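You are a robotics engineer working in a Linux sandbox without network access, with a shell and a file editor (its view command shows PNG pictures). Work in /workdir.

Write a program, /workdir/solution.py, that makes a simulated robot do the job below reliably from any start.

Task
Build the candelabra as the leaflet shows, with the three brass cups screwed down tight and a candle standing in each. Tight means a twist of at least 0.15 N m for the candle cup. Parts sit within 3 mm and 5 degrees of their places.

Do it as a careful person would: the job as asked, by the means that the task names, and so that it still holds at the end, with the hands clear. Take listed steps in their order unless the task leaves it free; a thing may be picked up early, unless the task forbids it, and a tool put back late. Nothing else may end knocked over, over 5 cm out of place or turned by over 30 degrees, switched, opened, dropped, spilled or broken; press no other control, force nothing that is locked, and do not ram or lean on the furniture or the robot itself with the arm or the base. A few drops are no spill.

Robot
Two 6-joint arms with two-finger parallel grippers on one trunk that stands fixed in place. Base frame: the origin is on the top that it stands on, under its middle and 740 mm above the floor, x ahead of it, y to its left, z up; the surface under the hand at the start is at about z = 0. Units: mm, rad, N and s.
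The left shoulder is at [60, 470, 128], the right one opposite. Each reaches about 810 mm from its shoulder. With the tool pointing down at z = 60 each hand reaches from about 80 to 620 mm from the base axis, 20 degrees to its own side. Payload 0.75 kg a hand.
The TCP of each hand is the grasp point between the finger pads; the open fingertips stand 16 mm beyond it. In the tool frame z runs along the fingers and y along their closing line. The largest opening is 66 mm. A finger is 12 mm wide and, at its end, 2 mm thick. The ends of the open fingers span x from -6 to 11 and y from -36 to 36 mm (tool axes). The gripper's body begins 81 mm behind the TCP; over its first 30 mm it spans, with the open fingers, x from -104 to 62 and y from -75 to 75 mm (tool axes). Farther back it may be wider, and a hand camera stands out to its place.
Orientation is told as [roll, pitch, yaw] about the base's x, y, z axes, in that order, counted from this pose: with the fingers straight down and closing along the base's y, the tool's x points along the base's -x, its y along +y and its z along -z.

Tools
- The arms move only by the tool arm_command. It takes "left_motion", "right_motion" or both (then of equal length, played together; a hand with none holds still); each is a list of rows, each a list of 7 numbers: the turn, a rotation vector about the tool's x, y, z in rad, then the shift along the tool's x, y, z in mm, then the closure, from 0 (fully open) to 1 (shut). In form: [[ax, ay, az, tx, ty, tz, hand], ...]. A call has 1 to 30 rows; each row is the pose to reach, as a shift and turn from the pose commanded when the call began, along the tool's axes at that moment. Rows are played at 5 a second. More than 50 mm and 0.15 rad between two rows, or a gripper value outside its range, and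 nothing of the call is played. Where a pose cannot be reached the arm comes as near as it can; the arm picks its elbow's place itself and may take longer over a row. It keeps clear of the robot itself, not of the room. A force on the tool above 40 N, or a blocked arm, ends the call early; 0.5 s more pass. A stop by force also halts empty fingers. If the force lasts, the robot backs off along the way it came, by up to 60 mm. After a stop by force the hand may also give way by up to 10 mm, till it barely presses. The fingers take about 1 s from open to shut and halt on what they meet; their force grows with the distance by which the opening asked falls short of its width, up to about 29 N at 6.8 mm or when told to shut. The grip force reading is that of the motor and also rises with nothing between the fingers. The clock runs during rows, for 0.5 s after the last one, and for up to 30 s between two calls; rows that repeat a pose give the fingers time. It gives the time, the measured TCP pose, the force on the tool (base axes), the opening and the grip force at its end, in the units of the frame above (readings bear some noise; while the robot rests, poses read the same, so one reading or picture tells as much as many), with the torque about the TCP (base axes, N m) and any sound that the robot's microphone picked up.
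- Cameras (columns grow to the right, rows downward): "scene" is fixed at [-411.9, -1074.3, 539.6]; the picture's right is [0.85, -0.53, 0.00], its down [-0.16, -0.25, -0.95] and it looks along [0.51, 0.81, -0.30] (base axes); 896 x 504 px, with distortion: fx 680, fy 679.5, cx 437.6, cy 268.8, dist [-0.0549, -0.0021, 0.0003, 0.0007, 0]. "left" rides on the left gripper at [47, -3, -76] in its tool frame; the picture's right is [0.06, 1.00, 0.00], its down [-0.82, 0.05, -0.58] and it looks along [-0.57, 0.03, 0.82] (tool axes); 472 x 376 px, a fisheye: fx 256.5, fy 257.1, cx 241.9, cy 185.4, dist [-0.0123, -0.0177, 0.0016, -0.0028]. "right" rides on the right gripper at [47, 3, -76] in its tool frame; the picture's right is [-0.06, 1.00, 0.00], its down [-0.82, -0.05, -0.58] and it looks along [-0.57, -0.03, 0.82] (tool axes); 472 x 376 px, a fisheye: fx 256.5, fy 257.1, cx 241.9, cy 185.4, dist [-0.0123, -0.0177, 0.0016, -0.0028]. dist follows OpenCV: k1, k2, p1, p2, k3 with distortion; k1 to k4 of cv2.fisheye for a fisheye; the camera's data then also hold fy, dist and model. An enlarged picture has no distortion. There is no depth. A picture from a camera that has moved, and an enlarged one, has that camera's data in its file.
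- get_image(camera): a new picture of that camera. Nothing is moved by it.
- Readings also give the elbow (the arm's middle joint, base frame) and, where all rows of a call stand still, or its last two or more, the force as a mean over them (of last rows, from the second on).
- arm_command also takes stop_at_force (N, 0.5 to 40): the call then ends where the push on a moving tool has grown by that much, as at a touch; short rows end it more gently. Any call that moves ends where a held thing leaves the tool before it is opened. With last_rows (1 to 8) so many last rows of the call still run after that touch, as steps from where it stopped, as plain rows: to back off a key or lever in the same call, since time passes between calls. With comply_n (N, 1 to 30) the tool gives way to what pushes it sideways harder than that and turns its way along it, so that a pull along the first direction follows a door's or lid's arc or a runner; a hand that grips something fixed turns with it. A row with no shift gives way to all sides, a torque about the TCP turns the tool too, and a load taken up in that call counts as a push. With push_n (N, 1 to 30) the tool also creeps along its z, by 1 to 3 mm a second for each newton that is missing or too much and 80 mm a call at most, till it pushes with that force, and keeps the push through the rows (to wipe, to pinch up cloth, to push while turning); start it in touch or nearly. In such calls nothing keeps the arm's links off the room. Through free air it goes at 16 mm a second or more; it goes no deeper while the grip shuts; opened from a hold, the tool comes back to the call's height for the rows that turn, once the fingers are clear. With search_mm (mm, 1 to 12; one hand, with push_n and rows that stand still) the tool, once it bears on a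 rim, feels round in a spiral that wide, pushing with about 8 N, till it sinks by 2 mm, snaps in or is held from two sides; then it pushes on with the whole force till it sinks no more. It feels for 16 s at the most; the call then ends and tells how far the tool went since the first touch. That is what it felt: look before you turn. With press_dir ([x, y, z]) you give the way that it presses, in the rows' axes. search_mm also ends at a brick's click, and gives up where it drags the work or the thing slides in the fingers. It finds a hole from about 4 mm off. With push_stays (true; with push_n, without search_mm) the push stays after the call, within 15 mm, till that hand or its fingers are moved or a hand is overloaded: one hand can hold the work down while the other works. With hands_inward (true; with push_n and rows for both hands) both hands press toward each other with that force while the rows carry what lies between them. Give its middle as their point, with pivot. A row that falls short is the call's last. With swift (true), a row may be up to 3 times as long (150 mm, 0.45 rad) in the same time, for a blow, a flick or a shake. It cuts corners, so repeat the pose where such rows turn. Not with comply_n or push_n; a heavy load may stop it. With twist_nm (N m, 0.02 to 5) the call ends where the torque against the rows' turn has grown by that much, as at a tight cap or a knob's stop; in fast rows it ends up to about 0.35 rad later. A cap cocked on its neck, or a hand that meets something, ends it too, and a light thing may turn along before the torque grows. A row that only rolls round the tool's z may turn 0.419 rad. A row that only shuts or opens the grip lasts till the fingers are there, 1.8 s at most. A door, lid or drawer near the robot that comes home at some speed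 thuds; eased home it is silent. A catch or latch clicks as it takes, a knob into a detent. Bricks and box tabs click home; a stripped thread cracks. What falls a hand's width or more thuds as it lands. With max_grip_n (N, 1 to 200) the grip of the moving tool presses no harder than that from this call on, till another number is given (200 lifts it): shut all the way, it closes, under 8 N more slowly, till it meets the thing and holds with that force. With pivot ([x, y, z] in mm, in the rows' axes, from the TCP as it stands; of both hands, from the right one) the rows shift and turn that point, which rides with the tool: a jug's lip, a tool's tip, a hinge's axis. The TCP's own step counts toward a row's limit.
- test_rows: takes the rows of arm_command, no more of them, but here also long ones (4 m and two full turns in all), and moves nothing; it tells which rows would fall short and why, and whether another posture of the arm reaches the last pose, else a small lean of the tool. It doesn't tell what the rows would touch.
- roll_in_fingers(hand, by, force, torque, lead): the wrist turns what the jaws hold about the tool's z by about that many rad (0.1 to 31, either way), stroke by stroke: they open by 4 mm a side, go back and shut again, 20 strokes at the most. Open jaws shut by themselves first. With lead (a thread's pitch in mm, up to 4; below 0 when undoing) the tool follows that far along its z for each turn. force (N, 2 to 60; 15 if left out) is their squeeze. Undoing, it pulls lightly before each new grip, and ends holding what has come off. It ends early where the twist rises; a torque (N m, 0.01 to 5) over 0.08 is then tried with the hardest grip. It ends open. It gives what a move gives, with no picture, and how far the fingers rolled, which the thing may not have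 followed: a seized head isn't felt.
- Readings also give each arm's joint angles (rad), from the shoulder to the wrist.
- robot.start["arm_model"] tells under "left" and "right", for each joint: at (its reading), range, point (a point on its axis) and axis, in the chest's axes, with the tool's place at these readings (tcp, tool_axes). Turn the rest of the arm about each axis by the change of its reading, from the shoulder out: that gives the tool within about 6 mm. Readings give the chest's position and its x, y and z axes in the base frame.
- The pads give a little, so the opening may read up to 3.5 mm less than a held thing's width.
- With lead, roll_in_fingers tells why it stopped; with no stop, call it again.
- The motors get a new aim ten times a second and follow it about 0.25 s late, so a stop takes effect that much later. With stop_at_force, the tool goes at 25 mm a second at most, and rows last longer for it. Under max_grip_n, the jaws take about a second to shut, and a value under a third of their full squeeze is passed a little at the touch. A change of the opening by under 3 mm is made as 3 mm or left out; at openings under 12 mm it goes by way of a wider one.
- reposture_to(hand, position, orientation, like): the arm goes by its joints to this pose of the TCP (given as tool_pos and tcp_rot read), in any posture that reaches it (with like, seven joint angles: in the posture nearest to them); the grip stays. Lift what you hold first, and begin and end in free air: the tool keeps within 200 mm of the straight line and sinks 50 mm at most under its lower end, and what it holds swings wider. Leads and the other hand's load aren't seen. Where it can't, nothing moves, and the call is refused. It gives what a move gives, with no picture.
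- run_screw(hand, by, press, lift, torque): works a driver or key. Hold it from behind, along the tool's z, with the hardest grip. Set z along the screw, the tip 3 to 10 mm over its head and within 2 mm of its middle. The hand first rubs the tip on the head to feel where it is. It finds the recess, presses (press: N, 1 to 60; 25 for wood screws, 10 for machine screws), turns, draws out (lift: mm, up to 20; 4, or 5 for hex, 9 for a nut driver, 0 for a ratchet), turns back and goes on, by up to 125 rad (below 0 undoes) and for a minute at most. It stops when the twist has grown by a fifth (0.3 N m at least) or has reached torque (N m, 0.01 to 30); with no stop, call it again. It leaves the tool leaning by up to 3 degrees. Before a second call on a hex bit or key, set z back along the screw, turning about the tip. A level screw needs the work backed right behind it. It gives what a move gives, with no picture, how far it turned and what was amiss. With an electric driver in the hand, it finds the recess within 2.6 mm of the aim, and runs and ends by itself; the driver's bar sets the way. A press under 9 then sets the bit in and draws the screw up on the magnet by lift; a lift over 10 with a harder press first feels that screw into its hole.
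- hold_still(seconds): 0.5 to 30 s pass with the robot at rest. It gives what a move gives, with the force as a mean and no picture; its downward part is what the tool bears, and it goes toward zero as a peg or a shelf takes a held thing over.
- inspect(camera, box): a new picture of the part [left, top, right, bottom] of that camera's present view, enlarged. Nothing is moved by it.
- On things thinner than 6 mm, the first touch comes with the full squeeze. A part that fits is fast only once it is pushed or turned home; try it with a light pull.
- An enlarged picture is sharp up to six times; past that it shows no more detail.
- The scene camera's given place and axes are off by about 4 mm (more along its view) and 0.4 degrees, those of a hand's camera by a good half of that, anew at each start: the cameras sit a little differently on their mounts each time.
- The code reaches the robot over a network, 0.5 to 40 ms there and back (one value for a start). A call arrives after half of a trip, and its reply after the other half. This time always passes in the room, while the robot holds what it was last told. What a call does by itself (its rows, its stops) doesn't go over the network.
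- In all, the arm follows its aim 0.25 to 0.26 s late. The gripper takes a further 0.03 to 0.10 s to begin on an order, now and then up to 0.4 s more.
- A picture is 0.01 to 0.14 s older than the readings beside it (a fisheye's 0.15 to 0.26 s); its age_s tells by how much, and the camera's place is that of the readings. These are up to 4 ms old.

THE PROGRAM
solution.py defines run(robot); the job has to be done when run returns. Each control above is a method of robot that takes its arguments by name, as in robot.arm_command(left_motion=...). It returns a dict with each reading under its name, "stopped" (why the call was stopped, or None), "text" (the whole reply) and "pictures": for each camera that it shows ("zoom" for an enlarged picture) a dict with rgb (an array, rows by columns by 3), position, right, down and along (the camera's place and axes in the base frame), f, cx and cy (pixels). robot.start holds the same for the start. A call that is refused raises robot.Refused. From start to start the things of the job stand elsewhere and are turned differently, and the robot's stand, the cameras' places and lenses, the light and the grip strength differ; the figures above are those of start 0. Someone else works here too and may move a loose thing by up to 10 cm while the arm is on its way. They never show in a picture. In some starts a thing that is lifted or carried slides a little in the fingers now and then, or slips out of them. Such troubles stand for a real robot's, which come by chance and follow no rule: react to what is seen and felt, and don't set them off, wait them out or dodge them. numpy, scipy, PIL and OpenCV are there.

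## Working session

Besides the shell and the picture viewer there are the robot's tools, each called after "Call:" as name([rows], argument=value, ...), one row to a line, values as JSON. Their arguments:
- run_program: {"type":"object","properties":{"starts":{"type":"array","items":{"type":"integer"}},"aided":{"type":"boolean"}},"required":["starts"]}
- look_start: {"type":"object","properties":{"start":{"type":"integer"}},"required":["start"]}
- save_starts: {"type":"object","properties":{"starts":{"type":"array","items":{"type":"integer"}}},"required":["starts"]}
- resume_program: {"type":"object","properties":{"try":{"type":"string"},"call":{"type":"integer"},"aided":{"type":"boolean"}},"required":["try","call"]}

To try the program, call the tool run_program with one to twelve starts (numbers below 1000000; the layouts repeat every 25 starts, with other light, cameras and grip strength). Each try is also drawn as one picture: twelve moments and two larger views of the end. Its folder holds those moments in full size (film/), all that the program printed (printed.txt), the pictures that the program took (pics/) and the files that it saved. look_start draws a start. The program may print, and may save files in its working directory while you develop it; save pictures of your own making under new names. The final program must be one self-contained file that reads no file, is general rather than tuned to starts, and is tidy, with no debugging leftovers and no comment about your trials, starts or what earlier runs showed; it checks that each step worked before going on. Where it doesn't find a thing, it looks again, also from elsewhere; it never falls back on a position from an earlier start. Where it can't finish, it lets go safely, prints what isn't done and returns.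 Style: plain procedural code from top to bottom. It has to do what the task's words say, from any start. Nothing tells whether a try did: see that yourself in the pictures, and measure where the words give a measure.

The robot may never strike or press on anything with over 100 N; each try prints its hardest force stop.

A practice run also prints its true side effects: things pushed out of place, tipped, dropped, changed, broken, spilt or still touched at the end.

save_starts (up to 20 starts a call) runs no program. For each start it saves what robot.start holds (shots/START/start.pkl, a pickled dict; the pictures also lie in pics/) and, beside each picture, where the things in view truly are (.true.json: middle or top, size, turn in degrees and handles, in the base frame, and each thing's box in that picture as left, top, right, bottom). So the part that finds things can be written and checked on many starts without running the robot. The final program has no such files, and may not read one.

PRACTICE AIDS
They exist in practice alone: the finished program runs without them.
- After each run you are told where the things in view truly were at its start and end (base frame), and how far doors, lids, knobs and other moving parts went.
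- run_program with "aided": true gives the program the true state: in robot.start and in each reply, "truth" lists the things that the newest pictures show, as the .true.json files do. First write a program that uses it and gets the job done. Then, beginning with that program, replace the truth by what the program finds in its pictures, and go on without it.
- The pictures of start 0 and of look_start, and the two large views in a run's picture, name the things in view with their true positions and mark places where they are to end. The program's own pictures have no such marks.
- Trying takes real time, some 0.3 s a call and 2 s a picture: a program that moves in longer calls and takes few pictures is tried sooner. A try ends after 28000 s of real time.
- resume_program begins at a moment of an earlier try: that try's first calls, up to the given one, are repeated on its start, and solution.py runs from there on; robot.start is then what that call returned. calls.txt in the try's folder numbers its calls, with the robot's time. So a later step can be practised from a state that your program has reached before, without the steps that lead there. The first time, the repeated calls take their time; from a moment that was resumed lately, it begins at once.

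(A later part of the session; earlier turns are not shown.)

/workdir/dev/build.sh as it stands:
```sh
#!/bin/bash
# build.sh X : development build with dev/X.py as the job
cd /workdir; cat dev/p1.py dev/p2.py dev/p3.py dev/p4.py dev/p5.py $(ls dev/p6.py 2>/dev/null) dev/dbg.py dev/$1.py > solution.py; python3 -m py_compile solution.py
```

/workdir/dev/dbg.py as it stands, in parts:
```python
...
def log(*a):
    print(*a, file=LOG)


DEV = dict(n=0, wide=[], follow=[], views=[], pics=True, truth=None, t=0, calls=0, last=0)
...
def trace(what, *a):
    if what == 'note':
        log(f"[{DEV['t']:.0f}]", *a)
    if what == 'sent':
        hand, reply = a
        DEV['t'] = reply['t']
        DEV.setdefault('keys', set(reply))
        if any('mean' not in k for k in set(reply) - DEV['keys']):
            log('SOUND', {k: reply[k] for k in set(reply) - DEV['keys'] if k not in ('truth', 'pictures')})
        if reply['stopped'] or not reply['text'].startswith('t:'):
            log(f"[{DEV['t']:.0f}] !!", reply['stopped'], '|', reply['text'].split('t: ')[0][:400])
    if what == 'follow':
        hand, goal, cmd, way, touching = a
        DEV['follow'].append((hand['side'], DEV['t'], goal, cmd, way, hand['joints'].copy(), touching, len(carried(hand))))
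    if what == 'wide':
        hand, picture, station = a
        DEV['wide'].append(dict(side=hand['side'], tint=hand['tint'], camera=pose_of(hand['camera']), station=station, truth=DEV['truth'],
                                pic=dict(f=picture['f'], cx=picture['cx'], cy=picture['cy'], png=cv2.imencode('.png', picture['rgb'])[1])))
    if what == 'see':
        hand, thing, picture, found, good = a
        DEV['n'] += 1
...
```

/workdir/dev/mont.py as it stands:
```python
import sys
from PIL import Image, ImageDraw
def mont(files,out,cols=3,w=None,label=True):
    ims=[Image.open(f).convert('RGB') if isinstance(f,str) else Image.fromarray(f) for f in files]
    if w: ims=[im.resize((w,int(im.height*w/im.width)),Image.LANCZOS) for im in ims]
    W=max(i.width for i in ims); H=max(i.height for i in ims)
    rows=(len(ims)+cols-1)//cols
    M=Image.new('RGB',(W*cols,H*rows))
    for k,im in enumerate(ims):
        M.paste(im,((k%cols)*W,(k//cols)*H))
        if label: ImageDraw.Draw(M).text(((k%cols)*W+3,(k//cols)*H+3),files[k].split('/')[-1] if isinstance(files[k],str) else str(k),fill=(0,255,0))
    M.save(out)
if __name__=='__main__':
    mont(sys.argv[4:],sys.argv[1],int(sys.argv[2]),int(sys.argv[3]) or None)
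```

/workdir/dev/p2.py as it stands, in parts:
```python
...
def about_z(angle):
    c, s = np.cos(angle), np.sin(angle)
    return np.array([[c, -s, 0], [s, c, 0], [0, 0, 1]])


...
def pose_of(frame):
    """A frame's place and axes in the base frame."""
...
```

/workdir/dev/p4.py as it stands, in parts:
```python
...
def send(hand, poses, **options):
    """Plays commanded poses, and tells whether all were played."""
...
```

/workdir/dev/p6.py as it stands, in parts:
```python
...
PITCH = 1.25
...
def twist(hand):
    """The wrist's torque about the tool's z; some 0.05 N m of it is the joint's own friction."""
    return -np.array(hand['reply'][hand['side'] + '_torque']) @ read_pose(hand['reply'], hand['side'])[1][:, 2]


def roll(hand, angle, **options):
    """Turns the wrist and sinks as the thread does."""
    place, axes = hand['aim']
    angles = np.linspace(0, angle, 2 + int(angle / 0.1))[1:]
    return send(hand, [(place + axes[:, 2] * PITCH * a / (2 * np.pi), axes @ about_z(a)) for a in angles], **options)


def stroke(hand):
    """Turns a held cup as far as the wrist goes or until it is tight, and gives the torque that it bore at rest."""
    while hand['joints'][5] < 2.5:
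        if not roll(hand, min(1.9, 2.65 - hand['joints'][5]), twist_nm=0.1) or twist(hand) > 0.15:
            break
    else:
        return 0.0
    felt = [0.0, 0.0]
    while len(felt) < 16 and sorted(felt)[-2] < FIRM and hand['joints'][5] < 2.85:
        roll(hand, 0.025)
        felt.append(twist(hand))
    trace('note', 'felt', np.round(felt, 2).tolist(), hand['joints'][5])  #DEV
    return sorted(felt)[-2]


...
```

```bash
cd /workdir; cat dev/p5.py dev/p6.py | tail -c +29001; cat dev/x1.py
```

```text
def run(robot):
    label = restore(robot)
    if label is None:
        begin(Spy(robot))
        state['kit'] = [new_thing(k) for k in ['foot', 'stem', 'collar', 'arm'] + ['pan'] * 3 + ['cup'] * 3 + ['candle'] * 3]
    left, right = hands['left'], hands['right']
    kit = state['kit']
    (foot, stem, collar, arm), pans, cups, candles = kit[:4], kit[4:7], kit[7:10], kit[10:]

    def by_y(group):
        return sorted((t for t in group if not t['fitted']), key=lambda t: abs(t['place'][1]))[0]

    def s_find():
        for hand in (left, right):
            rise(hand, 320 - pose_of(hand)[0][2])
        park(right)
        survey(left, [foot], [(260, 120), (330, 60), (180, 120), (260, 220)])
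        calibrate(left, pose_of(foot)[0] + UP * 60, 260, [(0, 0, 1.4), (0.6, 0.5, 0), (-0.6, 0.5, 0)])
        survey(left, pans + cups, [(260, 360), (300, 430), (200, 330), (200, 460)])
        note_leaflet(cups)
        calibrate(left, np.mean([pose_of(t)[0] for t in pans + cups], 0), 200, [(0, 0, 1.4), (0, 0, -1.4)])
        bring_foot(left, foot, np.array([262.0, 45, 0]))
        park(left)
        calibrate(right, pose_of(foot)[0] + UP * 60, 200, [(0, 0.3, 0), (0.6, 0.6, 0.7), (-0.6, 0.6, -0.7)])
        state['cov'] *= 4
        survey(right, [stem, arm, collar] + candles, [(260, -290), (370, -310), (200, -350), (300, -180)])
        calibrate(right, pose_of(arm)[0], 200, [(0, 0, 1.4), (0, 0, -1.4)])
        note_rests()

    def s_stack():
        fit_part(right, stem, foot, UP * 34, 132, SPINS)
        fit_part(right, collar, foot, UP * 109, 57, SPINS)
        fit_part(right, arm, foot, UP * 123, 43, [about_z(0.44), about_z(0.44 + np.pi)])
        park(right)

    def s_pans():
        for host, seat in ((foot, UP * 153), (arm, STUDS[0]), (arm, STUDS[1])):
            fit_part(left, by_y(pans), host, seat, 13, SPINS)

    def s_cup():
        fit_part(left, by_y(cups), foot, UP * 158.4, 7.6, SPINS)

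    def s_cups():
        for seat in STUDS:
            fit_part(left, by_y(cups), arm, seat + UP * 5.4, 7.6, SPINS)
        park(left)

    def s_candles():
        for cup in sorted(cups, key=lambda t: -np.linalg.norm(pose_of(t)[0] - SHOULDERS['right'])):
            fit_part(right, by_y(candles), cup, UP * 15, 21, SPINS)
        park(right)

    steps = [s_find, s_stack, s_pans, s_cup, s_cups, s_candles]
    try:
        for step in steps[[s.__name__ for s in steps].index(label) if label else 0:]:
            if step.__name__ != label:
                checkpoint(step.__name__)
            step()
        print('DONE')
    except Exception as trouble:
        import traceback
        log(traceback.format_exc())
        print('FAILED', step.__name__, repr(trouble))
    finally:
        dev_save()
```

```bash
cd /workdir; python3 - <<'E'
import re
s=open('dev/dbg.py').read()
s=s.replace("""        if any('mean' not in k for k in set(reply) - DEV['keys']):
            log('SOUND', {k: reply[k] for k in set(reply) - DEV['keys'] if k not in ('truth', 'pictures')})
""","""        new = [k for k in set(reply) - DEV['keys'] if not any(w in k for w in ('mean', 'joints allow', 'stopped in', 'truth', 'pictures'))]
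        if new:
            log('NEWKEY', {k: str(reply[k])[:80] for k in new})
""")
open('dev/dbg.py','w').write(s)
E
cat > dev/sum.sh <<'E'
#!/bin/bash
# short digest of runs
for d in "$@"; do echo "## $d  NO:$(grep -c 'NO q' $d/log.txt)"; grep "===\|!!\|felt\|RETRY\|TROUBLE\|NEWKEY\|Error\|Stuck:" $d/log.txt | grep -v "torque grew\|^    \|SOUND" | sed 's/ mv\[.*true/ true/; s/; the commanded pose is now the measured one//' | cut -c1-130 | awk '/===/{printf "%s%s ", $2, $6; next}{print}' | head -40; echo; done
E
grep -v SOUND runs/023_start1/log.txt | tail -32 | cut -c1-220; tail -5 runs/023_start1/calls.txt | cut -c1-400; cat runs/023_start1/printed.txt; ls runs/023_start1 | grep -v "^v"
```

```text
    fit_part(right, stem, foot, UP * 34, 132, SPINS)
    ~~~~~~~~^^^^^^^^^^^^^^^^^^^^^^^^^^^^^^^^^^^^^^^^
  File "solution.py", line 1399, in fit_part
    lower_onto(hand, thing, host, seat, tip, spins)
    ~~~~~~~~~~^^^^^^^^^^^^^^^^^^^^^^^^^^^^^^^^^^^^^
  File "solution.py", line 1280, in lower_onto
    travel(hand, joints_for(hand, tcp - tool[:, 0] * {'pan': 42, 'cup': 15}.get(thing['kind'], 0), tool))
    ~~~~~~^^^^^^^^^^^^^^^^^^^^^^^^^^^^^^^^^^^^^^^^^^^^^^^^^^^^^^^^^^^^^^^^^^^^^^^^^^^^^^^^^^^^^^^^^^^^^^^
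  File "solution.py", line 882, in travel
    if not follow(hand, way + [goal], 40) and hand['reply']['stopped']:
           ~~~~~~^^^^^^^^^^^^^^^^^^^^^^^^
  File "solution.py", line 801, in follow
    done = send(hand, [chain(side, [np.interp(s, way_along, column) for column in fine.T])[:2] for s in stops[1:]], **options)
  File "solution.py", line 772, in send
    raise Stuck('the %s slipped out of the fingers' % thing['kind'])
<run_path>.Stuck: the stem slipped out of the fingers

left offsets [  0.9  -1.4   3.7  23.   26.8 -27.6] [ 0.1 -0.2 -1.4] cam [-3.6 -1.9  1.7]
right offsets [ -1.6   1.6  -5.   34.9 -13.4  20.1] [ 0.1 -0.7  1.9] cam [ 4.1  1.7 -0.7]
foot [261.4  44.6   0. ] [0. 0.]
pan [243.  403.7  11.2] [0. 0.]
pan [243.  318.8  11.2] [ 0. -0.]
pan [264.1 476.2  11.7] [ 0.2 -0. ]
cup [324.6 319.2  18.8] [-0.  0.]
cup [324.6 402.2  18.5] [-0. -0.]
cup [324.8 485.8  17.4] [-0.1 -0.1]
stem [ 270.  -109.2  170.2] [-14.4  -1.4]
arm [ 321.3 -256.3   40.6] [ 0. -0.]
collar [ 262.  -251.6   12.3] [-0. -0.]
candle [ 416.8 -230.3    8.5] [-0.  0.]
candle [ 417.8 -350.9  -12.7] [-0. -0.]
candle [ 417.4 -290.7    8.3] [-0.  0.]
113 136.2 s arm_command
114 136.7 s inspect
115 138.8 s arm_command
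116 139.3 s inspect
117 142.4 s arm_command
FAILED s_stack Stuck('the stem slipped out of the fingers')
calls.txt
ck_1.1.pkl
ck_125.3.pkl
dev.pkl
film
film.png
log.txt
pics
printed.txt
solution.py
```

View /workdir/runs/023_start1/film.png

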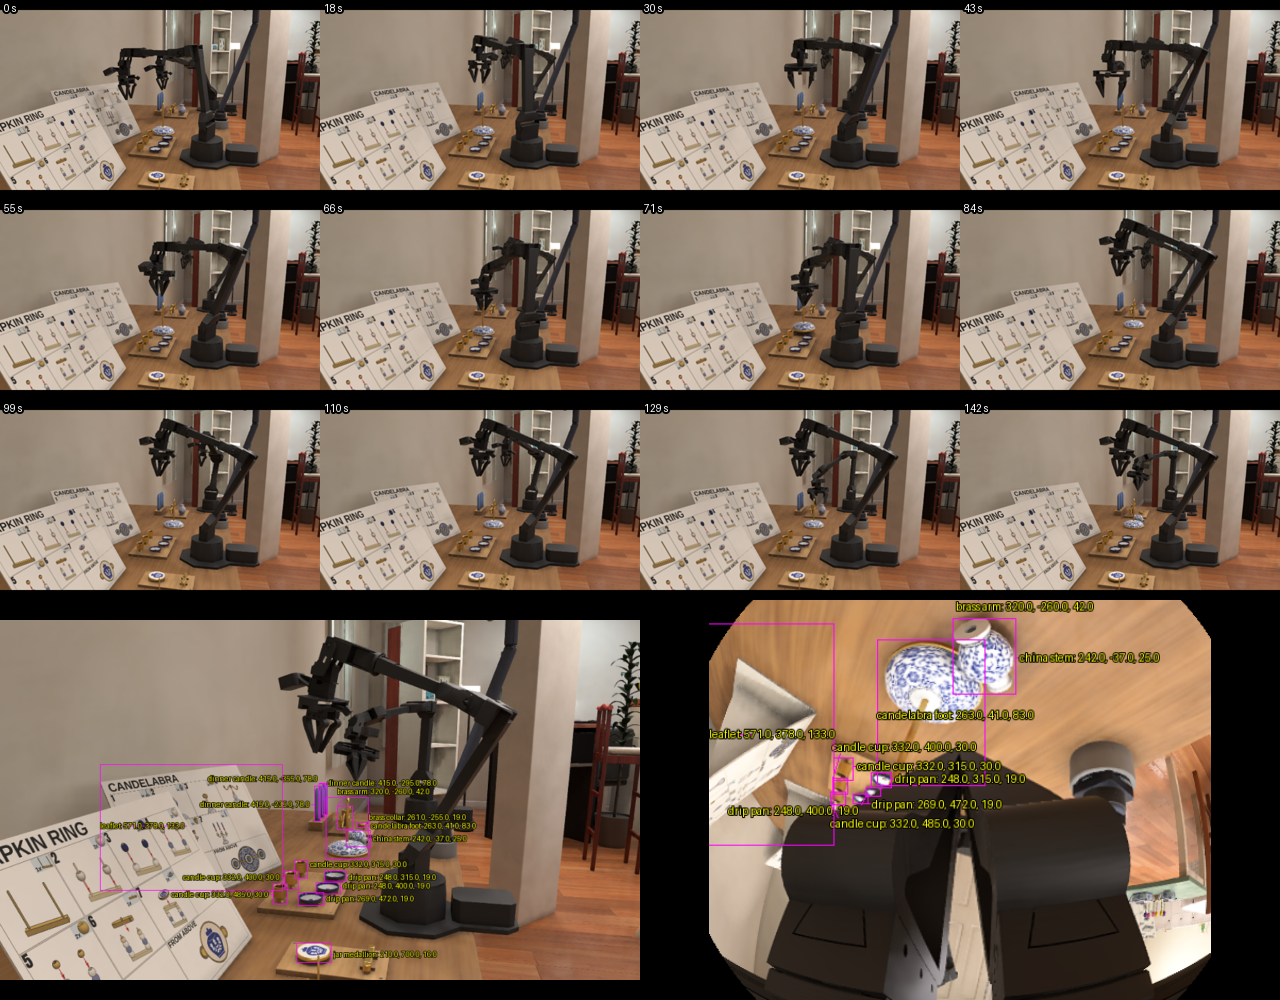

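```bash
cd /workdir; grep -v SOUND runs/023_start1/log.txt | grep -n "=== s_stack" ; grep -v SOUND runs/023_start1/log.txt | awk '/=== s_stack/{f=1} f' | head -24 | cut -c1-220; ls runs/023_start1/pics | tail -4; ls runs/023_start1/v*.jpg | tail -3
```

```text
98:=== s_stack: call 105 t 125.3
=== s_stack: call 105 t 125.3
[123] grip stem cost 2.9 34.37746770784939
[130]  see#66 r stem ok q0.74 s0 sh1.0 mv[-0.9  0.4 -0.3][-0.2 -0.  -0.1] d147 err[0.4 3.2 0.2] true[245.0, -200.0, 50.0] tilt0 yaw180.0
[130]    home [ -8.   16.2 -24.7] [-0.5  0.2 -0.1]
[132]    home [ 0.2 -0.  -0.8] [ 0.1 -0.1 -0. ]
[132]  see#67 r stem ok q0.75 s0 sh1.0 mv[ 0.1  0.2 -0.2][-0.1  0.   0. ] d118 err[0.7 3.3 0.2] true[245.0, -200.0, 50.0] tilt0 yaw180.0
[132]    home [ -6.8  13.2 -24.3] [ 0.2 -0.1 -0.1]
[134]    home [-0.6 -0.2 -0.3] [ 0.1  0.2 -0.1]
[134]  see#68 r stem ok q0.65 s0 sh0.8 mv[-0.3 -0.1  0.1][-0.1 -0.  -0. ] d94 err[0.7 3.2 0.2] true[245.0, -200.0, 50.0] tilt0 yaw180.0
[134]    home [ 0.4 -0.4 -0.9] [ 0.2  0.1 -0.2]
[136] gap 49.1 21.7
[136]  see#69 r stem ok q0.66 s1 sh0.7 mv[ 0.  -0.7 -0.7][-0.1  0.   0.1] d94 err[-0.3  3.7  0.5] true[245.0, -200.0, 50.0] tilt0 yaw180.0
[136] hold [ 1.1  0.  -0.2] [ 0.   0.1 -0.3]
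[139]  see#70 r stem ok q0.73 s0 sh0.7 mv[-0.   0.  -0.2][-0.1  0.   0. ] d93 err[0.9 3.6 1. ] true[242.0, -201.0, 82.0] tilt0 yaw180.0
[139] hold [ 1.1  0.  -0.4] [ 0.   0.1 -0.3]
[142] !! stopped in row 7 (right hand): the held thing left the tool; the commanded pose is now the measured one | 
Traceback (most recent call last):
  File "solution.py", line 1576, in run
    step()
    ~~~~^^
  File "solution.py", line 1549, in s_stack
    fit_part(right, stem, foot, UP * 34, 132, SPINS)
    ~~~~~~~~^^^^^^^^^^^^^^^^^^^^^^^^^^^^^^^^^^^^^^^^
  File "solution.py", line 1399, in fit_part
133_zoom.json
133_zoom.png
136_zoom.json
136_zoom.png
runs/023_start1/v068.jpg
runs/023_start1/v069.jpg
runs/023_start1/v070.jpg
```

```bash
cd /workdir; grep -v SOUND runs/023_start4/log.txt | awk '/=== s_cup:/{f=1} f' | grep -v "^    \|^  File" | sed 's/; the commanded pose is now the measured one//' | awk '/caught/{g=1} g' | cut -c1-200 | head -60
```

```text
[415] caught [ 0.  -1.3  4. ]
[428]  see#169 l foot ok q0.90 s0 sh1.0 mv[-0.2  0.  -0.7][ 0.1 -0.1 -0. ] d251 err[2.1 1.8 0.1] true[253.0, 36.0, 83.0] tilt0 yaw-72.0
[428]  see#170 l arm ok q0.60 s0 sh0.6 mv[-0.1 -0.1  0.3][-0.1 -0.4  0.5] d135 err[ 1.8  1.7 -0. ] true[253.0, 36.0, 125.0] tilt0 yaw-156.0
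[428]  see#171 l cup ok q0.94 s4 sh1.0 mv[ 0.   1.4 -4.2][-0.1 -0.  -0. ] d96 err[ 2.2  1.6 -2.5] true[253.0, 36.0, 179.0] tilt0 yaw37.0
[428] placed cup [-0.3 -0.5  3.8] [-0.1 -0. ]
[428]    home [-1.  -1.4  1.4] [ 0.2 -0.3  0. ]
[430]    home [-0.9  0.1  0.7] [-0.1 -0.1 -0. ]
[431]    home [ 0.1 -0.4  0. ] [-0.   0.2 -0. ]
[456]  see#172 l foot ok q0.87 s1 sh1.0 mv[ 1.2  0.6 -0.4][ 0. -0. -0.] d253 err[3.2 0.9 0.1] true[252.0, 36.0, 83.0] tilt0 yaw-73.0
[456]  see#173 l arm ok q0.57 s0 sh0.6 mv[-0.1 -0.   0.1][-0.  -0.5  0.7] d137 err[ 2.   1.7 -0.1] true[252.0, 36.0, 125.0] tilt0 yaw-157.0
[456]  see#174 l cup ok q0.94 s3 sh1.0 mv[ 0.1  0.9 -3.4][-0.1  0.   0. ] d98 err[ 2.2  1.5 -1.5] true[252.0, 36.0, 178.0] tilt0 yaw101.0
[456] placed cup [-0.3 -0.5  2.9] [-0.  -0.1]
[456]    home [-0.1  0.  -1. ] [-0.1 -0.1 -0. ]
[484]  see#175 l foot ok q0.89 s2 sh1.0 mv[-3.5  0.2 -0.5][ 0.1 -0.1 -0.1] d251 err[-1.7  1.9  0.1] true[256.0, 35.0, 83.0] tilt0 yaw-77.0
[484]  see#176 l arm ok q0.66 s1 sh0.5 mv[-0.1  0.1  0.3][-0.  -2.1  3. ] d135 err[ 0.6  1.7 -0.1] true[256.0, 35.0, 125.0] tilt0 yaw-161.0
[484]  see#177 l cup ok q0.94 s3 sh1.0 mv[-0.2  0.  -2.4][-0.1  0.1  0.1] d98 err[ 0.8  1.6 -0.5] true[256.0, 35.0, 177.0] tilt0 yaw165.0
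[484] placed cup [-0.2 -0.6  1.7] [ 0.  -0.1]
[484]    home [ 1.1 -0.  -0.1] [-0.   0.1 -0. ]
[487]    home [-1.9  0.7  0. ] [-0.1 -0.5 -0. ]
[488]    home [-0.5 -0.7 -0. ] [ 0.2 -0.1  0. ]
[488]    home [0.7 1.  0.1] [-0.3  0.3 -0. ]
[489]    home [ 0.4  0.9 -0.1] [-0.3  0.2 -0. ]
[490]    home [ 0.3  0.8 -0.1] [-0.2  0.2 -0. ]
[517]  see#178 l foot NO q0.08 s1 sh0.9 mv[ 1.6 -1.8 -1.6][0.1 0.  0. ] d251 err[14.   6.9 -5.9] true[243.0, 29.0, 89.0] tilt7 yaw-87.0
[517]  see#179 l arm NO q0.12 s0 sh0.7 mv[ 1.4  0.2 -0. ][-0.  -0.1  0.3] d135 err[12.8 12.2 -6.2] true[244.0, 24.0, 131.0] tilt7 yaw-171.0
[517]  see#180 l cup NO q0.07 s1 sh0.9 mv[ 1.7 -1.2  0.5][-0.1 -0.  -0. ] d100 err[11.9 17.9 -5.5] true[245.0, 18.0, 182.0] tilt7 yaw-84.0
[517]  see#181 l cup NO q0.22 s13 sh1.0 mv[  8.5 -11.5 -10.4][-0.2 -0.1 -0.1] d93 err[11.9 17.9 -5.5] true[245.0, 18.0, 182.0] tilt7 yaw-84.0
[517]  see#182 l cup NO q0.29 s5 sh1.0 mv[ 10.1 -14.6  -4. ][-0.1  0.   0. ] d100 err[11.9 17.9 -5.5] true[245.0, 18.0, 182.0] tilt7 yaw-84.0
Traceback (most recent call last):
<run_path>.Stuck: the cup is not where it was expected

left offsets [-25.7  -4.8   8.2  55.8 -28.4 -30.3] [2.6 1.1 1. ] cam [-0.   0.   1.7]
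right offsets [  1.1   3.4   4.5 -28.4  37.6  -4.8] [5.9 3.3 2.1] cam [-1.1  0.4  2.2]
foot [257.1  35.9   0.1] [-0.1 -0. ]
pan [341.9  64.5 137. ] [-0.3 -0. ]
pan [171.6   7.5 136.1] [-0.2  0. ]
pan [257.   35.2 152.1] [-0.1 -0. ]
cup [256.9  35.9 158.5] [-0.1 -0. ]
cup [284.8 400.3  16.9] [-0.1 -0. ]
cup [285.4 483.9  16.4] [-0.1 -0.1]
stem [257.2  35.6  34.2] [-0.1 -0. ]
arm [256.8  36.2 122.8] [-0.2  0. ]
collar [256.6  36.2 109.3] [-0.1  0.1]
candle [ 393.7 -226.8  -31.3] [-0. -0.]
candle [ 390.7 -361.9  -29.8] [-0. -0.]
candle [ 364.8 -294.3    7.8] [ 0.1 -0. ]
```

```bash
cd /workdir; grep "===" runs/023_start4/log.txt; sed -n '/ 48[0-9]\.[0-9] s\| 49[0-9]\.[0-9] s\| 5[01][0-9]\.[0-9] s/p' runs/023_start4/calls.txt | tr '\n' ';'; echo; grep -a "SOUND" runs/023_start4/log.txt | tail -8 | cut -c1-260; python3 dev/mont.py dev/a.png 4 1400 runs/023_start4/v177.jpg runs/023_start4/v178.jpg runs/023_start4/v179.jpg runs/023_start4/v182.jpg
```

```text
=== s_find: call 1 t 1.1
=== s_stack: call 85 t 115.7
=== s_pans: call 196 t 247.2
=== s_cup: call 309 t 368.4
370 483.1 s arm_command;371 484.5 s arm_command;372 484.9 s inspect;373 485.1 s inspect;374 485.4 s inspect;375 486.6 s arm_command;376 487.5 s arm_command;377 488.2 s arm_command;378 488.9 s arm_command;379 489.6 s arm_command;380 490.4 s arm_command;381 491.7 s arm_command;382 496.2 s arm_command;383 500.5 s arm_command;384 505.5 s arm_command;385 506.8 s arm_command;386 511.3 s arm_command;387 516.0 s arm_command;388 517.1 s arm_command;389 517.5 s inspect;390 517.8 s inspect;391 518.1 s inspect;392 518.5 s inspect;393 518.8 s inspect;
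SOUND {"right joints allow a turn about the tool's z of": [2.618, -3.491]}
SOUND {"right joints allow a turn about the tool's z of": [2.618, -3.491]}
SOUND {"right joints allow a turn about the tool's z of": [2.618, -3.491]}
SOUND {"right joints allow a turn about the tool's z of": [2.443, -3.491]}
SOUND {"right joints allow a turn about the tool's z of": [2.618, -3.491]}
SOUND {'right_mean force': [-2.88, -7.85, -0.6], 'left_mean force': [0.02, 0.13, 0.0], "right joints allow a turn about the tool's z of": [2.618, -3.491]}
SOUND {"right joints allow a turn about the tool's z of": [2.443, -3.491]}
SOUND {"right joints allow a turn about the tool's z of": [2.967, -2.967]}
```

View /workdir/dev/a.png

```text
read_image /workdir/dev/a.png failed: ret.returncode=1, ret.stderr=b'convert: the picture is 5600x1400 pixels; each side may be at most 4096\n'
```

```bash
cd /workdir; python3 dev/mont.py dev/a.png 4 350 runs/023_start4/v177.jpg runs/023_start4/v178.jpg runs/023_start4/v179.jpg runs/023_start4/v182.jpg; ls runs/023_start4/film | tr '\n' ' '
```

```text
00_0s.png 01_29s.png 02_54s.png 03_85s.png 04_111s.png 05_138s.png 06_170s.png 07_212s.png 08_267s.png 09_347s.png 10_431s.png 11_519s.png 
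```

View /workdir/dev/a.png

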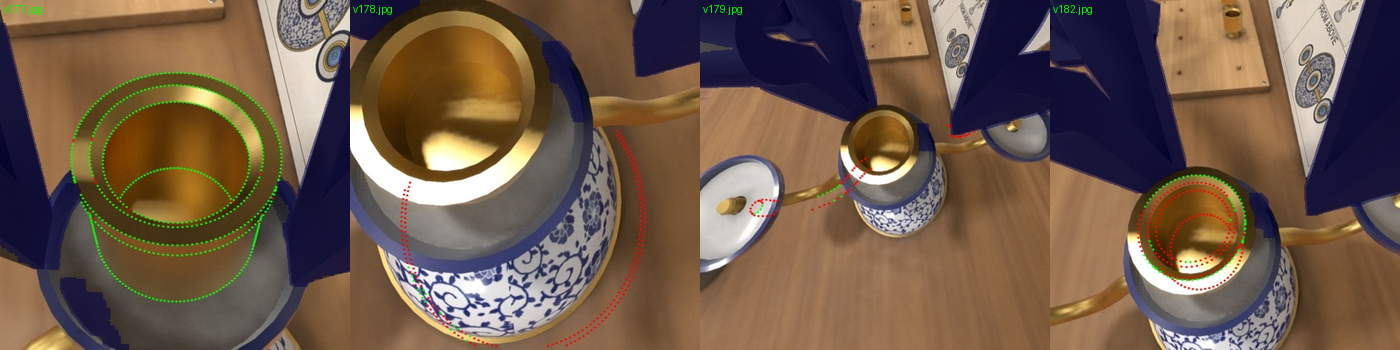

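```bash
cd /workdir; python3 - <<'E'
s=open('dev/dbg.py').read()
s=s.replace("""    if what == 'follow':
""","""    if what == 'rolled':
        hand = a[0]
        r, side = hand['reply'], hand['side']
        log(f"[{DEV['t']:.0f}] rolled q5 {hand['joints'][5]:.2f} tcp{pose_of(hand)[0]} aim-read{hand['aim'][0] - r[side + '_tool_pos']} F{r[side + '_ft_force']} tw{twist(hand):.2f} gap{hand['gap']} grip{r[side + '_grip_force']}")
    if what == 'follow':
""",1)
open('dev/dbg.py','w').write(s)
s=open('dev/p6.py').read()
s=s.replace("""    return send(hand, [(place + axes[:, 2] * PITCH * a / (2 * np.pi), axes @ about_z(a)) for a in angles], **options)
""","""    done = send(hand, [(place + axes[:, 2] * PITCH * a / (2 * np.pi), axes @ about_z(a)) for a in angles], **options)
    trace('rolled', hand)  #DEV
    return done
""")
s=s.replace("""    while hand['joints'][5] < 2.5:
""","""    trace('rolled', hand)  #DEV
    while hand['joints'][5] < 2.5:
""")
open('dev/p6.py','w').write(s)
E
bash dev/build.sh x1
```

```text
(no output)
```

Call:
resume_program(try="023_start4", call=309, aided=true)

```text
start 4: the program ran to its end; ended at 1011 s after 456 calls; force stops 9, the hardest at 52 N; side effects: none; picture: runs/024_start4/film.png
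truly, at the start (base frame, mm): candelabra foot middle [238.0, 123.0, 83.0], turned -95.0 degrees; china stem middle [195.0, -200.0, 50.0], turned 180.0 degrees; brass collar middle [217.0, -344.0, 19.0], turned 179.0 degrees; brass arm middle [270.0, -260.0, 42.0], turned -90.0 degrees; drip pan middle [224.0, 482.0, 19.0], turned 175.0 degrees; dinner candle middle [365.0, -235.0, 78.0], turned 180.0 degrees; drip pan middle [198.0, 400.0, 19.0], turned 180.0 degrees; dinner candle middle [365.0, -295.0, 78.0], turned 180.0 degrees; drip pan middle [198.0, 315.0, 19.0], turned 180.0 degrees; dinner candle middle [365.0, -355.0, 78.0], turned 180.0 degrees; candle cup middle [282.0, 485.0, 30.0], turned 180.0 degrees; candle cup middle [282.0, 400.0, 30.0], turned 180.0 degrees; candle cup middle [282.0, 315.0, 30.0], turned 180.0 degrees; leaflet middle [444.0, 337.0, 133.0], turned -93.0 degrees
truly, at the end (base frame, mm): candelabra foot middle [248.0, 38.0, 83.0], turned -75.0 degrees; china stem middle [248.0, 37.0, 72.0], turned -141.0 degrees; brass collar middle [248.0, 38.0, 116.0], turned -50.0 degrees; brass arm middle [248.0, 38.0, 125.0], turned -159.0 degrees; drip pan middle [164.0, 6.0, 143.0], turned -163.0 degrees; dinner candle middle [332.0, 70.0, 227.0], turned -67.0 degrees; drip pan middle [331.0, 70.0, 143.0], turned 75.0 degrees; dinner candle middle [248.0, 37.0, 243.0], turned -57.0 degrees; drip pan middle [248.0, 38.0, 159.0], turned 52.0 degrees; dinner candle middle [163.0, 5.0, 227.0], turned -45.0 degrees; candle cup middle [164.0, 6.0, 160.0], turned 151.0 degrees; candle cup middle [332.0, 70.0, 160.0], turned -50.0 degrees; candle cup middle [248.0, 38.0, 176.0], turned -79.0 degrees; leaflet middle [444.0, 337.0, 133.0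], turned -93.0 degrees; jar medallion middle [160.0, 700.0, 16.0], turned -90.0 degrees
DONE
```

```bash
cd /workdir; grep "rolled\|felt\|!!\|caught\|placed cup\|TROUBLE" runs/024_start4/log.txt | sed 's/; the commanded pose is now the measured one//' | cut -c1-150 | head -90
```

```text
[405] rolled q5 -2.05 tcp[253.7  37.1 193.5] aim-read[ 1.7 -0.2  5.2] F[-4.3, 7.8, 0.3] tw-0.00 gap29.0 grip22.2
[410] rolled q5 -0.16 tcp[254.2  38.1 193.5] aim-read[ 1.3 -1.8  5.1] F[-3.0, 8.7, 4.0] tw0.01 gap29.0 grip21.5
[414] rolled q5 1.75 tcp[256.1  37.9 192.7] aim-read[-0.6 -1.6  5.5] F[0.2, -0.9, 7.4] tw0.07 gap29.0 grip22.3
[417] rolled q5 2.65 tcp[256.   36.8 192.5] aim-read[-0.5 -0.5  5.5] F[-0.3, -0.3, 4.0] tw0.03 gap29.0 grip21.6
[417] caught [ 0.5 -1.4  4.1]
[430] placed cup [-0.3 -0.6  3.7] [-0.  -0.1]
[436] rolled q5 -2.50 tcp[254.9  36.5 191.3] aim-read[ 0.7 -1.1  8.1] F[-5.1, 9.8, 0.0] tw-0.03 gap28.8 grip22.2
[441] rolled q5 -0.61 tcp[254.7  37.2 191.2] aim-read[ 0.9 -1.6  8. ] F[-2.0, 4.7, 2.0] tw0.04 gap28.8 grip22.2
[445] rolled q5 1.29 tcp[255.4  37.4 190.5] aim-read[ 0.2 -1.8  8.3] F[3.6, -6.9, 11.3] tw0.02 gap28.8 grip22.1
[449] rolled q5 2.65 tcp[255.4  36.9 190.3] aim-read[ 0.2 -1.3  8.2] F[-6.3, 12.0, -0.2] tw0.02 gap28.8 grip22.1
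[460] placed cup [-0.2 -0.5  2.8] [ 0.  -0.1]
[467] rolled q5 -2.50 tcp[254.8  36.1 191.1] aim-read[-0.4  0.1 12.6] F[1.7, -3.7, 0.9] tw-0.01 gap28.3 grip22.3
[471] rolled q5 -0.60 tcp[254.2  37.5 191.3] aim-read[ 0.2 -1.2 12.3] F[0.5, -0.2, 0.3] tw0.02 gap28.3 grip22.1
[476] rolled q5 1.29 tcp[255.2  37.7 190.9] aim-read[-0.8 -1.4 12.3] F[0.8, -0.9, -0.8] tw0.08 gap28.3 grip22.6
[479] rolled q5 2.65 tcp[254.5  36.9 190.8] aim-read[-0.1 -0.6 12.1] F[1.4, -2.7, -0.5] tw0.05 gap28.3 grip22.4
[490] placed cup [-0.2 -0.4  1.9] [-0.  0.]
[495] rolled q5 -2.50 tcp[254.1  36.4 191.2] aim-read[-1.7 -0.5 17.4] F[5.3, -8.3, 0.0] tw-0.01 gap28.3 grip22.0
[500] rolled q5 -0.61 tcp[253.3  37.4 190.8] aim-read[-1.  -1.4 17.5] F[3.8, -7.1, 0.8] tw0.05 gap28.3 grip22.3
[504] rolled q5 1.28 tcp[253.5  37.8 190.6] aim-read[-1.3 -1.7 17.3] F[3.4, -5.3, -0.6] tw0.17 gap28.3 grip22.0
[505] rolled q5 1.30 tcp[253.6  37.8 190.6] aim-read[-1.4 -1.7 17.3] F[6.0, -10.8, 1.7] tw0.14 gap28.3 grip21.3
[505] rolled q5 1.33 tcp[253.6  37.8 190.6] aim-read[-1.4 -1.7 17.3] F[5.8, -10.9, 0.9] tw0.14 gap28.3 grip22.1
[506] rolled q5 1.35 tcp[253.6  37.8 190.5] aim-read[-1.4 -1.7 17.4] F[5.8, -10.9, 1.7] tw0.11 gap28.3 grip22.3
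[507] rolled q5 1.38 tcp[253.6  37.8 190.5] aim-read[-1.4 -1.7 17.3] F[6.0, -10.4, 1.9] tw0.17 gap28.3 grip21.6
[508] rolled q5 1.41 tcp[253.6  37.8 190.6] aim-read[-1.4 -1.7 17.2] F[4.9, -8.4, -0.3] tw0.22 gap28.3 grip22.0
[508] rolled q5 1.43 tcp[253.6  37.8 190.6] aim-read[-1.4 -1.7 17.2] F[4.3, -8.3, 0.7] tw0.19 gap28.3 grip22.4
[509] rolled q5 1.45 tcp[253.6  37.7 190.5] aim-read[-1.4 -1.6 17.3] F[5.3, -10.5, 0.6] tw0.19 gap28.3 grip21.7
[510] rolled q5 1.48 tcp[253.5  37.8 190.6] aim-read[-1.3 -1.7 17.2] F[-2.4, 3.3, -6.2] tw0.17 gap28.3 grip21.8
[510] rolled q5 1.50 tcp[253.2  37.9 190.6] aim-read[-0.9 -1.8 17.2] F[6.2, -10.5, 1.4] tw0.20 gap28.3 grip22.0
[511] rolled q5 1.52 tcp[253.2  37.9 190.6] aim-read[-0.9 -1.8 17.2] F[5.0, -10.5, 0.5] tw0.22 gap28.3 grip21.5
[512] rolled q5 1.54 tcp[253.1  37.9 190.6] aim-read[-0.9 -1.8 17.2] F[1.5, -2.8, 0.5] tw0.25 gap28.3 grip22.1
[513] rolled q5 1.56 tcp[253.2  37.9 190.6] aim-read[-0.9 -1.8 17.2] F[5.1, -9.5, 0.8] tw0.29 gap28.3 grip21.6
[513] rolled q5 1.59 tcp[253.1  37.8 190.6] aim-read[-0.9 -1.7 17.2] F[5.9, -10.6, 1.8] tw0.28 gap28.3 grip22.1
[513] felt [0.0, 0.0, 0.14, 0.14, 0.11, 0.17, 0.22, 0.19, 0.19, 0.17, 0.2, 0.22, 0.25, 0.29, 0.28] 1.5921444948707149
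[515] placed cup [0.5 0.1 0.8] [0.1 0. ]
[554] rolled q5 -2.05 tcp[335.5  73.2 178.2] aim-read[ 1.8 -0.2  5.1] F[-0.6, 1.9, 2.8] tw-0.00 gap28.3 grip21.3
[560] rolled q5 -0.17 tcp[335.9  72.4 177.8] aim-read[ 1.3 -0.3  5.2] F[-7.1, 9.2, -2.9] tw0.02 gap28.3 grip21.7
[564] rolled q5 1.73 tcp[336.   72.4 177.1] aim-read[ 1.2 -0.3  5.5] F[-3.9, 4.4, 0.2] tw0.02 gap28.3 grip21.7
[566] rolled q5 2.65 tcp[336.1  72.3 176.6] aim-read[ 1.1 -0.3  5.9] F[5.1, -6.9, 9.2] tw0.09 gap28.3 grip22.5
[566] caught [ 0.8 -1.2  4.1]
[579] placed cup [-0.  -0.6  3. ] [ 0.2 -0.1]
[585] rolled q5 -2.51 tcp[335.8  70.8 175.5] aim-read[ 1.3 -0.6  7.1] F[3.0, -4.2, 6.4] tw0.01 gap28.3 grip21.8
[590] rolled q5 -0.61 tcp[335.7  71.5 175.6] aim-read[ 1.4 -1.3  7. ] F[-6.3, 6.7, 0.3] tw0.05 gap28.3 grip22.0
[594] rolled q5 1.28 tcp[338.3  72.3 175.3] aim-read[-1.2 -2.1  7. ] F[-1.5, 2.8, 0.3] tw-0.00 gap28.3 grip22.6
[598] rolled q5 2.65 tcp[338.8  71.5 175.2] aim-read[-1.7 -1.3  6.9] F[1.8, -1.6, 1.8] tw0.03 gap28.3 grip21.5
[609] placed cup [-0.  -0.6  1.8] [ 0.2 -0.1]
[612] rolled q5 -2.50 tcp[337.4  70.7 174.5] aim-read[ 0.9 -1.5  8. ] F[-3.7, 5.2, 0.3] tw0.04 gap28.5 grip22.0
[617] rolled q5 -0.62 tcp[337.7  70.9 174.4] aim-read[ 0.7 -1.6  8.1] F[-5.0, 6.2, 0.1] tw0.04 gap28.5 grip22.2
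[622] rolled q5 1.29 tcp[339.6  71.9 173.9] aim-read[-1.2 -2.7  8.3] F[-0.3, 2.0, 1.2] tw0.02 gap28.5 grip22.1
[625] rolled q5 2.64 tcp[339.9  70.9 173.8] aim-read[-1.5 -1.7  8.1] F[1.4, -1.9, 1.0] tw0.06 gap28.3 grip22.1
[636] placed cup [-0.1 -0.6  0.8] [0.2 0. ]
[644] rolled q5 -2.51 tcp[338.4  69.6 176.5] aim-read[ 0.2  0.9 10.9] F[-6.9, 9.0, -1.8] tw0.02 gap29.0 grip21.9
[648] rolled q5 -0.61 tcp[338.3  70.1 176.5] aim-read[ 0.4  0.5 10.7] F[0.7, -0.6, -0.7] tw0.04 gap28.5 grip21.8
[653] rolled q5 1.28 tcp[342.3  71.2 176.2] aim-read[-3.5 -0.6 10.6] F[4.1, -3.9, -0.7] tw0.08 gap28.5 grip22.0
[654] !! stopped in row 4 (left hand): the torque grew by the amount asked | 
[654] rolled q5 1.50 tcp[344.9  72.9 176.3] aim-read[0. 0. 0.] F[-0.8, 3.1, 0.7] tw-0.14 gap27.8 grip22.7
[655] rolled q5 1.50 tcp[344.9  72.9 176.3] aim-read[-0. -0. -0.] F[5.0, -7.5, 6.0] tw0.06 gap27.6 grip21.8
[656] rolled q5 1.52 tcp[345.2  72.9 176.3] aim-read[-0.3 -0.  -0. ] F[5.1, -5.8, 4.3] tw0.09 gap27.6 grip22.0
[656] rolled q5 1.54 tcp[345.5  73.1 176.1] aim-read[-0.6 -0.2  0.2] F[2.6, -2.9, 1.5] tw0.11 gap27.4 grip21.8
[657] rolled q5 1.56 tcp[345.8  74.1 176.2] aim-read[-0.9 -1.2  0.1] F[-6.6, 10.3, -1.3] tw0.10 gap27.4 grip21.9
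[658] rolled q5 1.59 tcp[346.2  74.3 176.1] aim-read[-1.3 -1.4  0.2] F[-2.2, 3.7, 0.2] tw0.11 gap27.1 grip22.0
[658] rolled q5 1.61 tcp[346.6  74.4 176.4] aim-read[-1.7 -1.5 -0.1] F[3.2, -2.7, 0.7] tw0.22 gap27.1 grip21.9
[659] rolled q5 1.63 tcp[346.9  74.4 176.4] aim-read[-2.  -1.5 -0.1] F[2.9, -4.0, 0.8] tw0.21 gap27.1 grip21.9
[660] rolled q5 1.65 tcp[347.2  74.5 176.2] aim-read[-2.3 -1.6  0.1] F[6.0, -5.8, 4.0] tw0.22 gap27.1 grip22.0
[660] rolled q5 1.67 tcp[347.5  74.5 176.2] aim-read[-2.6 -1.6  0.1] F[4.9, -5.1, 4.4] tw0.26 gap27.1 grip21.9
[661] rolled q5 1.71 tcp[347.9  74.4 176.3] aim-read[-3.  -1.5 -0. ] F[5.6, -5.6, 4.3] tw0.09 gap26.9 grip22.3
[662] rolled q5 1.73 tcp[348.1  74.5 176.3] aim-read[-3.2 -1.6 -0.1] F[-5.0, 8.0, 0.5] tw0.21 gap26.9 grip22.2
[663] rolled q5 1.76 tcp[348.4  74.8 176.4] aim-read[-3.5 -1.9 -0.2] F[-5.1, 8.9, -0.1] tw0.12 gap26.7 grip22.0
[663] rolled q5 1.78 tcp[348.9  75.  176.2] aim-read[-4.  -2.1  0. ] F[-3.7, 8.2, 0.5] tw0.18 gap26.5 grip21.7
[664] rolled q5 1.80 tcp[349.   75.1 176.3] aim-read[-4.1 -2.2 -0.1] F[-4.6, 7.7, 0.8] tw0.23 gap26.5 grip22.3
[664] felt [0.0, 0.0, 0.06, 0.09, 0.11, 0.1, 0.11, 0.22, 0.21, 0.22, 0.26, 0.09, 0.21, 0.12, 0.18, 0.23] 1.8007583556661324
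[674] placed cup [ 0.  -0.6  0.3] [0.2 0. ]
[681] rolled q5 -2.54 tcp[339.6  71.3 173.6] aim-read[ 1.3 -1.2 14. ] F[-8.9, 9.7, -4.8] tw-0.05 gap28.5 grip22.3
[682] !! stopped in row 3 (left hand): the torque grew by the amount asked | 
[682] rolled q5 -2.41 tcp[339.8  70.9 173.7] aim-read[0. 0. 0.] F[-4.1, 4.3, 0.5] tw-0.23 gap28.3 grip21.5
[683] rolled q5 -2.42 tcp[339.7  70.9 173.7] aim-read[ 0.1 -0.  -0. ] F[-5.1, 6.8, -0.9] tw0.01 gap28.1 grip22.2
[684] rolled q5 -2.41 tcp[339.8  71.  173.8] aim-read[ 0.1 -0.1 -0.1] F[-5.8, 8.7, 1.0] tw0.17 gap28.1 grip21.8
[685] rolled q5 -2.39 tcp[339.9  71.  173.7] aim-read[-0.  -0.1 -0. ] F[3.3, -3.5, 2.5] tw0.26 gap28.1 grip21.9
[685] rolled q5 -2.37 tcp[339.9  70.9 173.7] aim-read[-0. -0. -0.] F[2.3, -3.3, 3.0] tw0.28 gap28.3 grip22.3
[686] rolled q5 -2.35 tcp[340.   70.4 173.9] aim-read[-0.1  0.5 -0.2] F[2.5, -4.5, 2.7] tw0.29 gap28.3 grip22.3
[686] felt [0.0, 0.0, 0.01, 0.17, 0.26, 0.28, 0.29] -2.346347498059081
[687] placed cup [-0.2 -0.5  0.1] [0.2 0.1]
[722] rolled q5 -1.99 tcp[169.2   9.5 178.2] aim-read[ 1.9 -0.7  4.8] F[-4.1, 10.9, -2.5] tw-0.00 gap28.5 grip22.1
[727] rolled q5 -0.09 tcp[170.   10.  177.3] aim-read[ 1.2 -1.8  5.2] F[-2.8, 5.2, 1.5] tw0.05 gap28.5 grip22.8
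[732] rolled q5 1.81 tcp[173.    9.1 176.8] aim-read[-1.8 -0.9  5.3] F[-0.4, 2.4, 0.1] tw0.05 gap28.5 grip21.9
[734] rolled q5 2.65 tcp[171.5   7.8 176.4] aim-read[-0.3  0.4  5.7] F[-2.8, 7.6, -1.6] tw0.05 gap28.3 grip21.2
[734] caught [ 0.2 -1.5  4.2]
[747] placed cup [-0.3 -0.   3.3] [ 0.2 -0. ]
[750] rolled q5 -2.50 tcp[168.9   8.1 175.3] aim-read[-1.1 -1.3  7.5] F[1.4, -2.2, 3.9] tw-0.00 gap29.0 grip22.4
[755] rolled q5 -0.61 tcp[167.8   8.1 175.6] aim-read[-0.1 -1.4  7.5] F[0.8, 0.2, 2.7] tw0.03 gap29.0 grip21.9
[760] rolled q5 1.29 tcp[170.4   7.8 175.1] aim-read[-2.7 -1.1  7.6] F[-0.7, 4.5, 0.9] tw0.06 gap29.0 grip22.0
```

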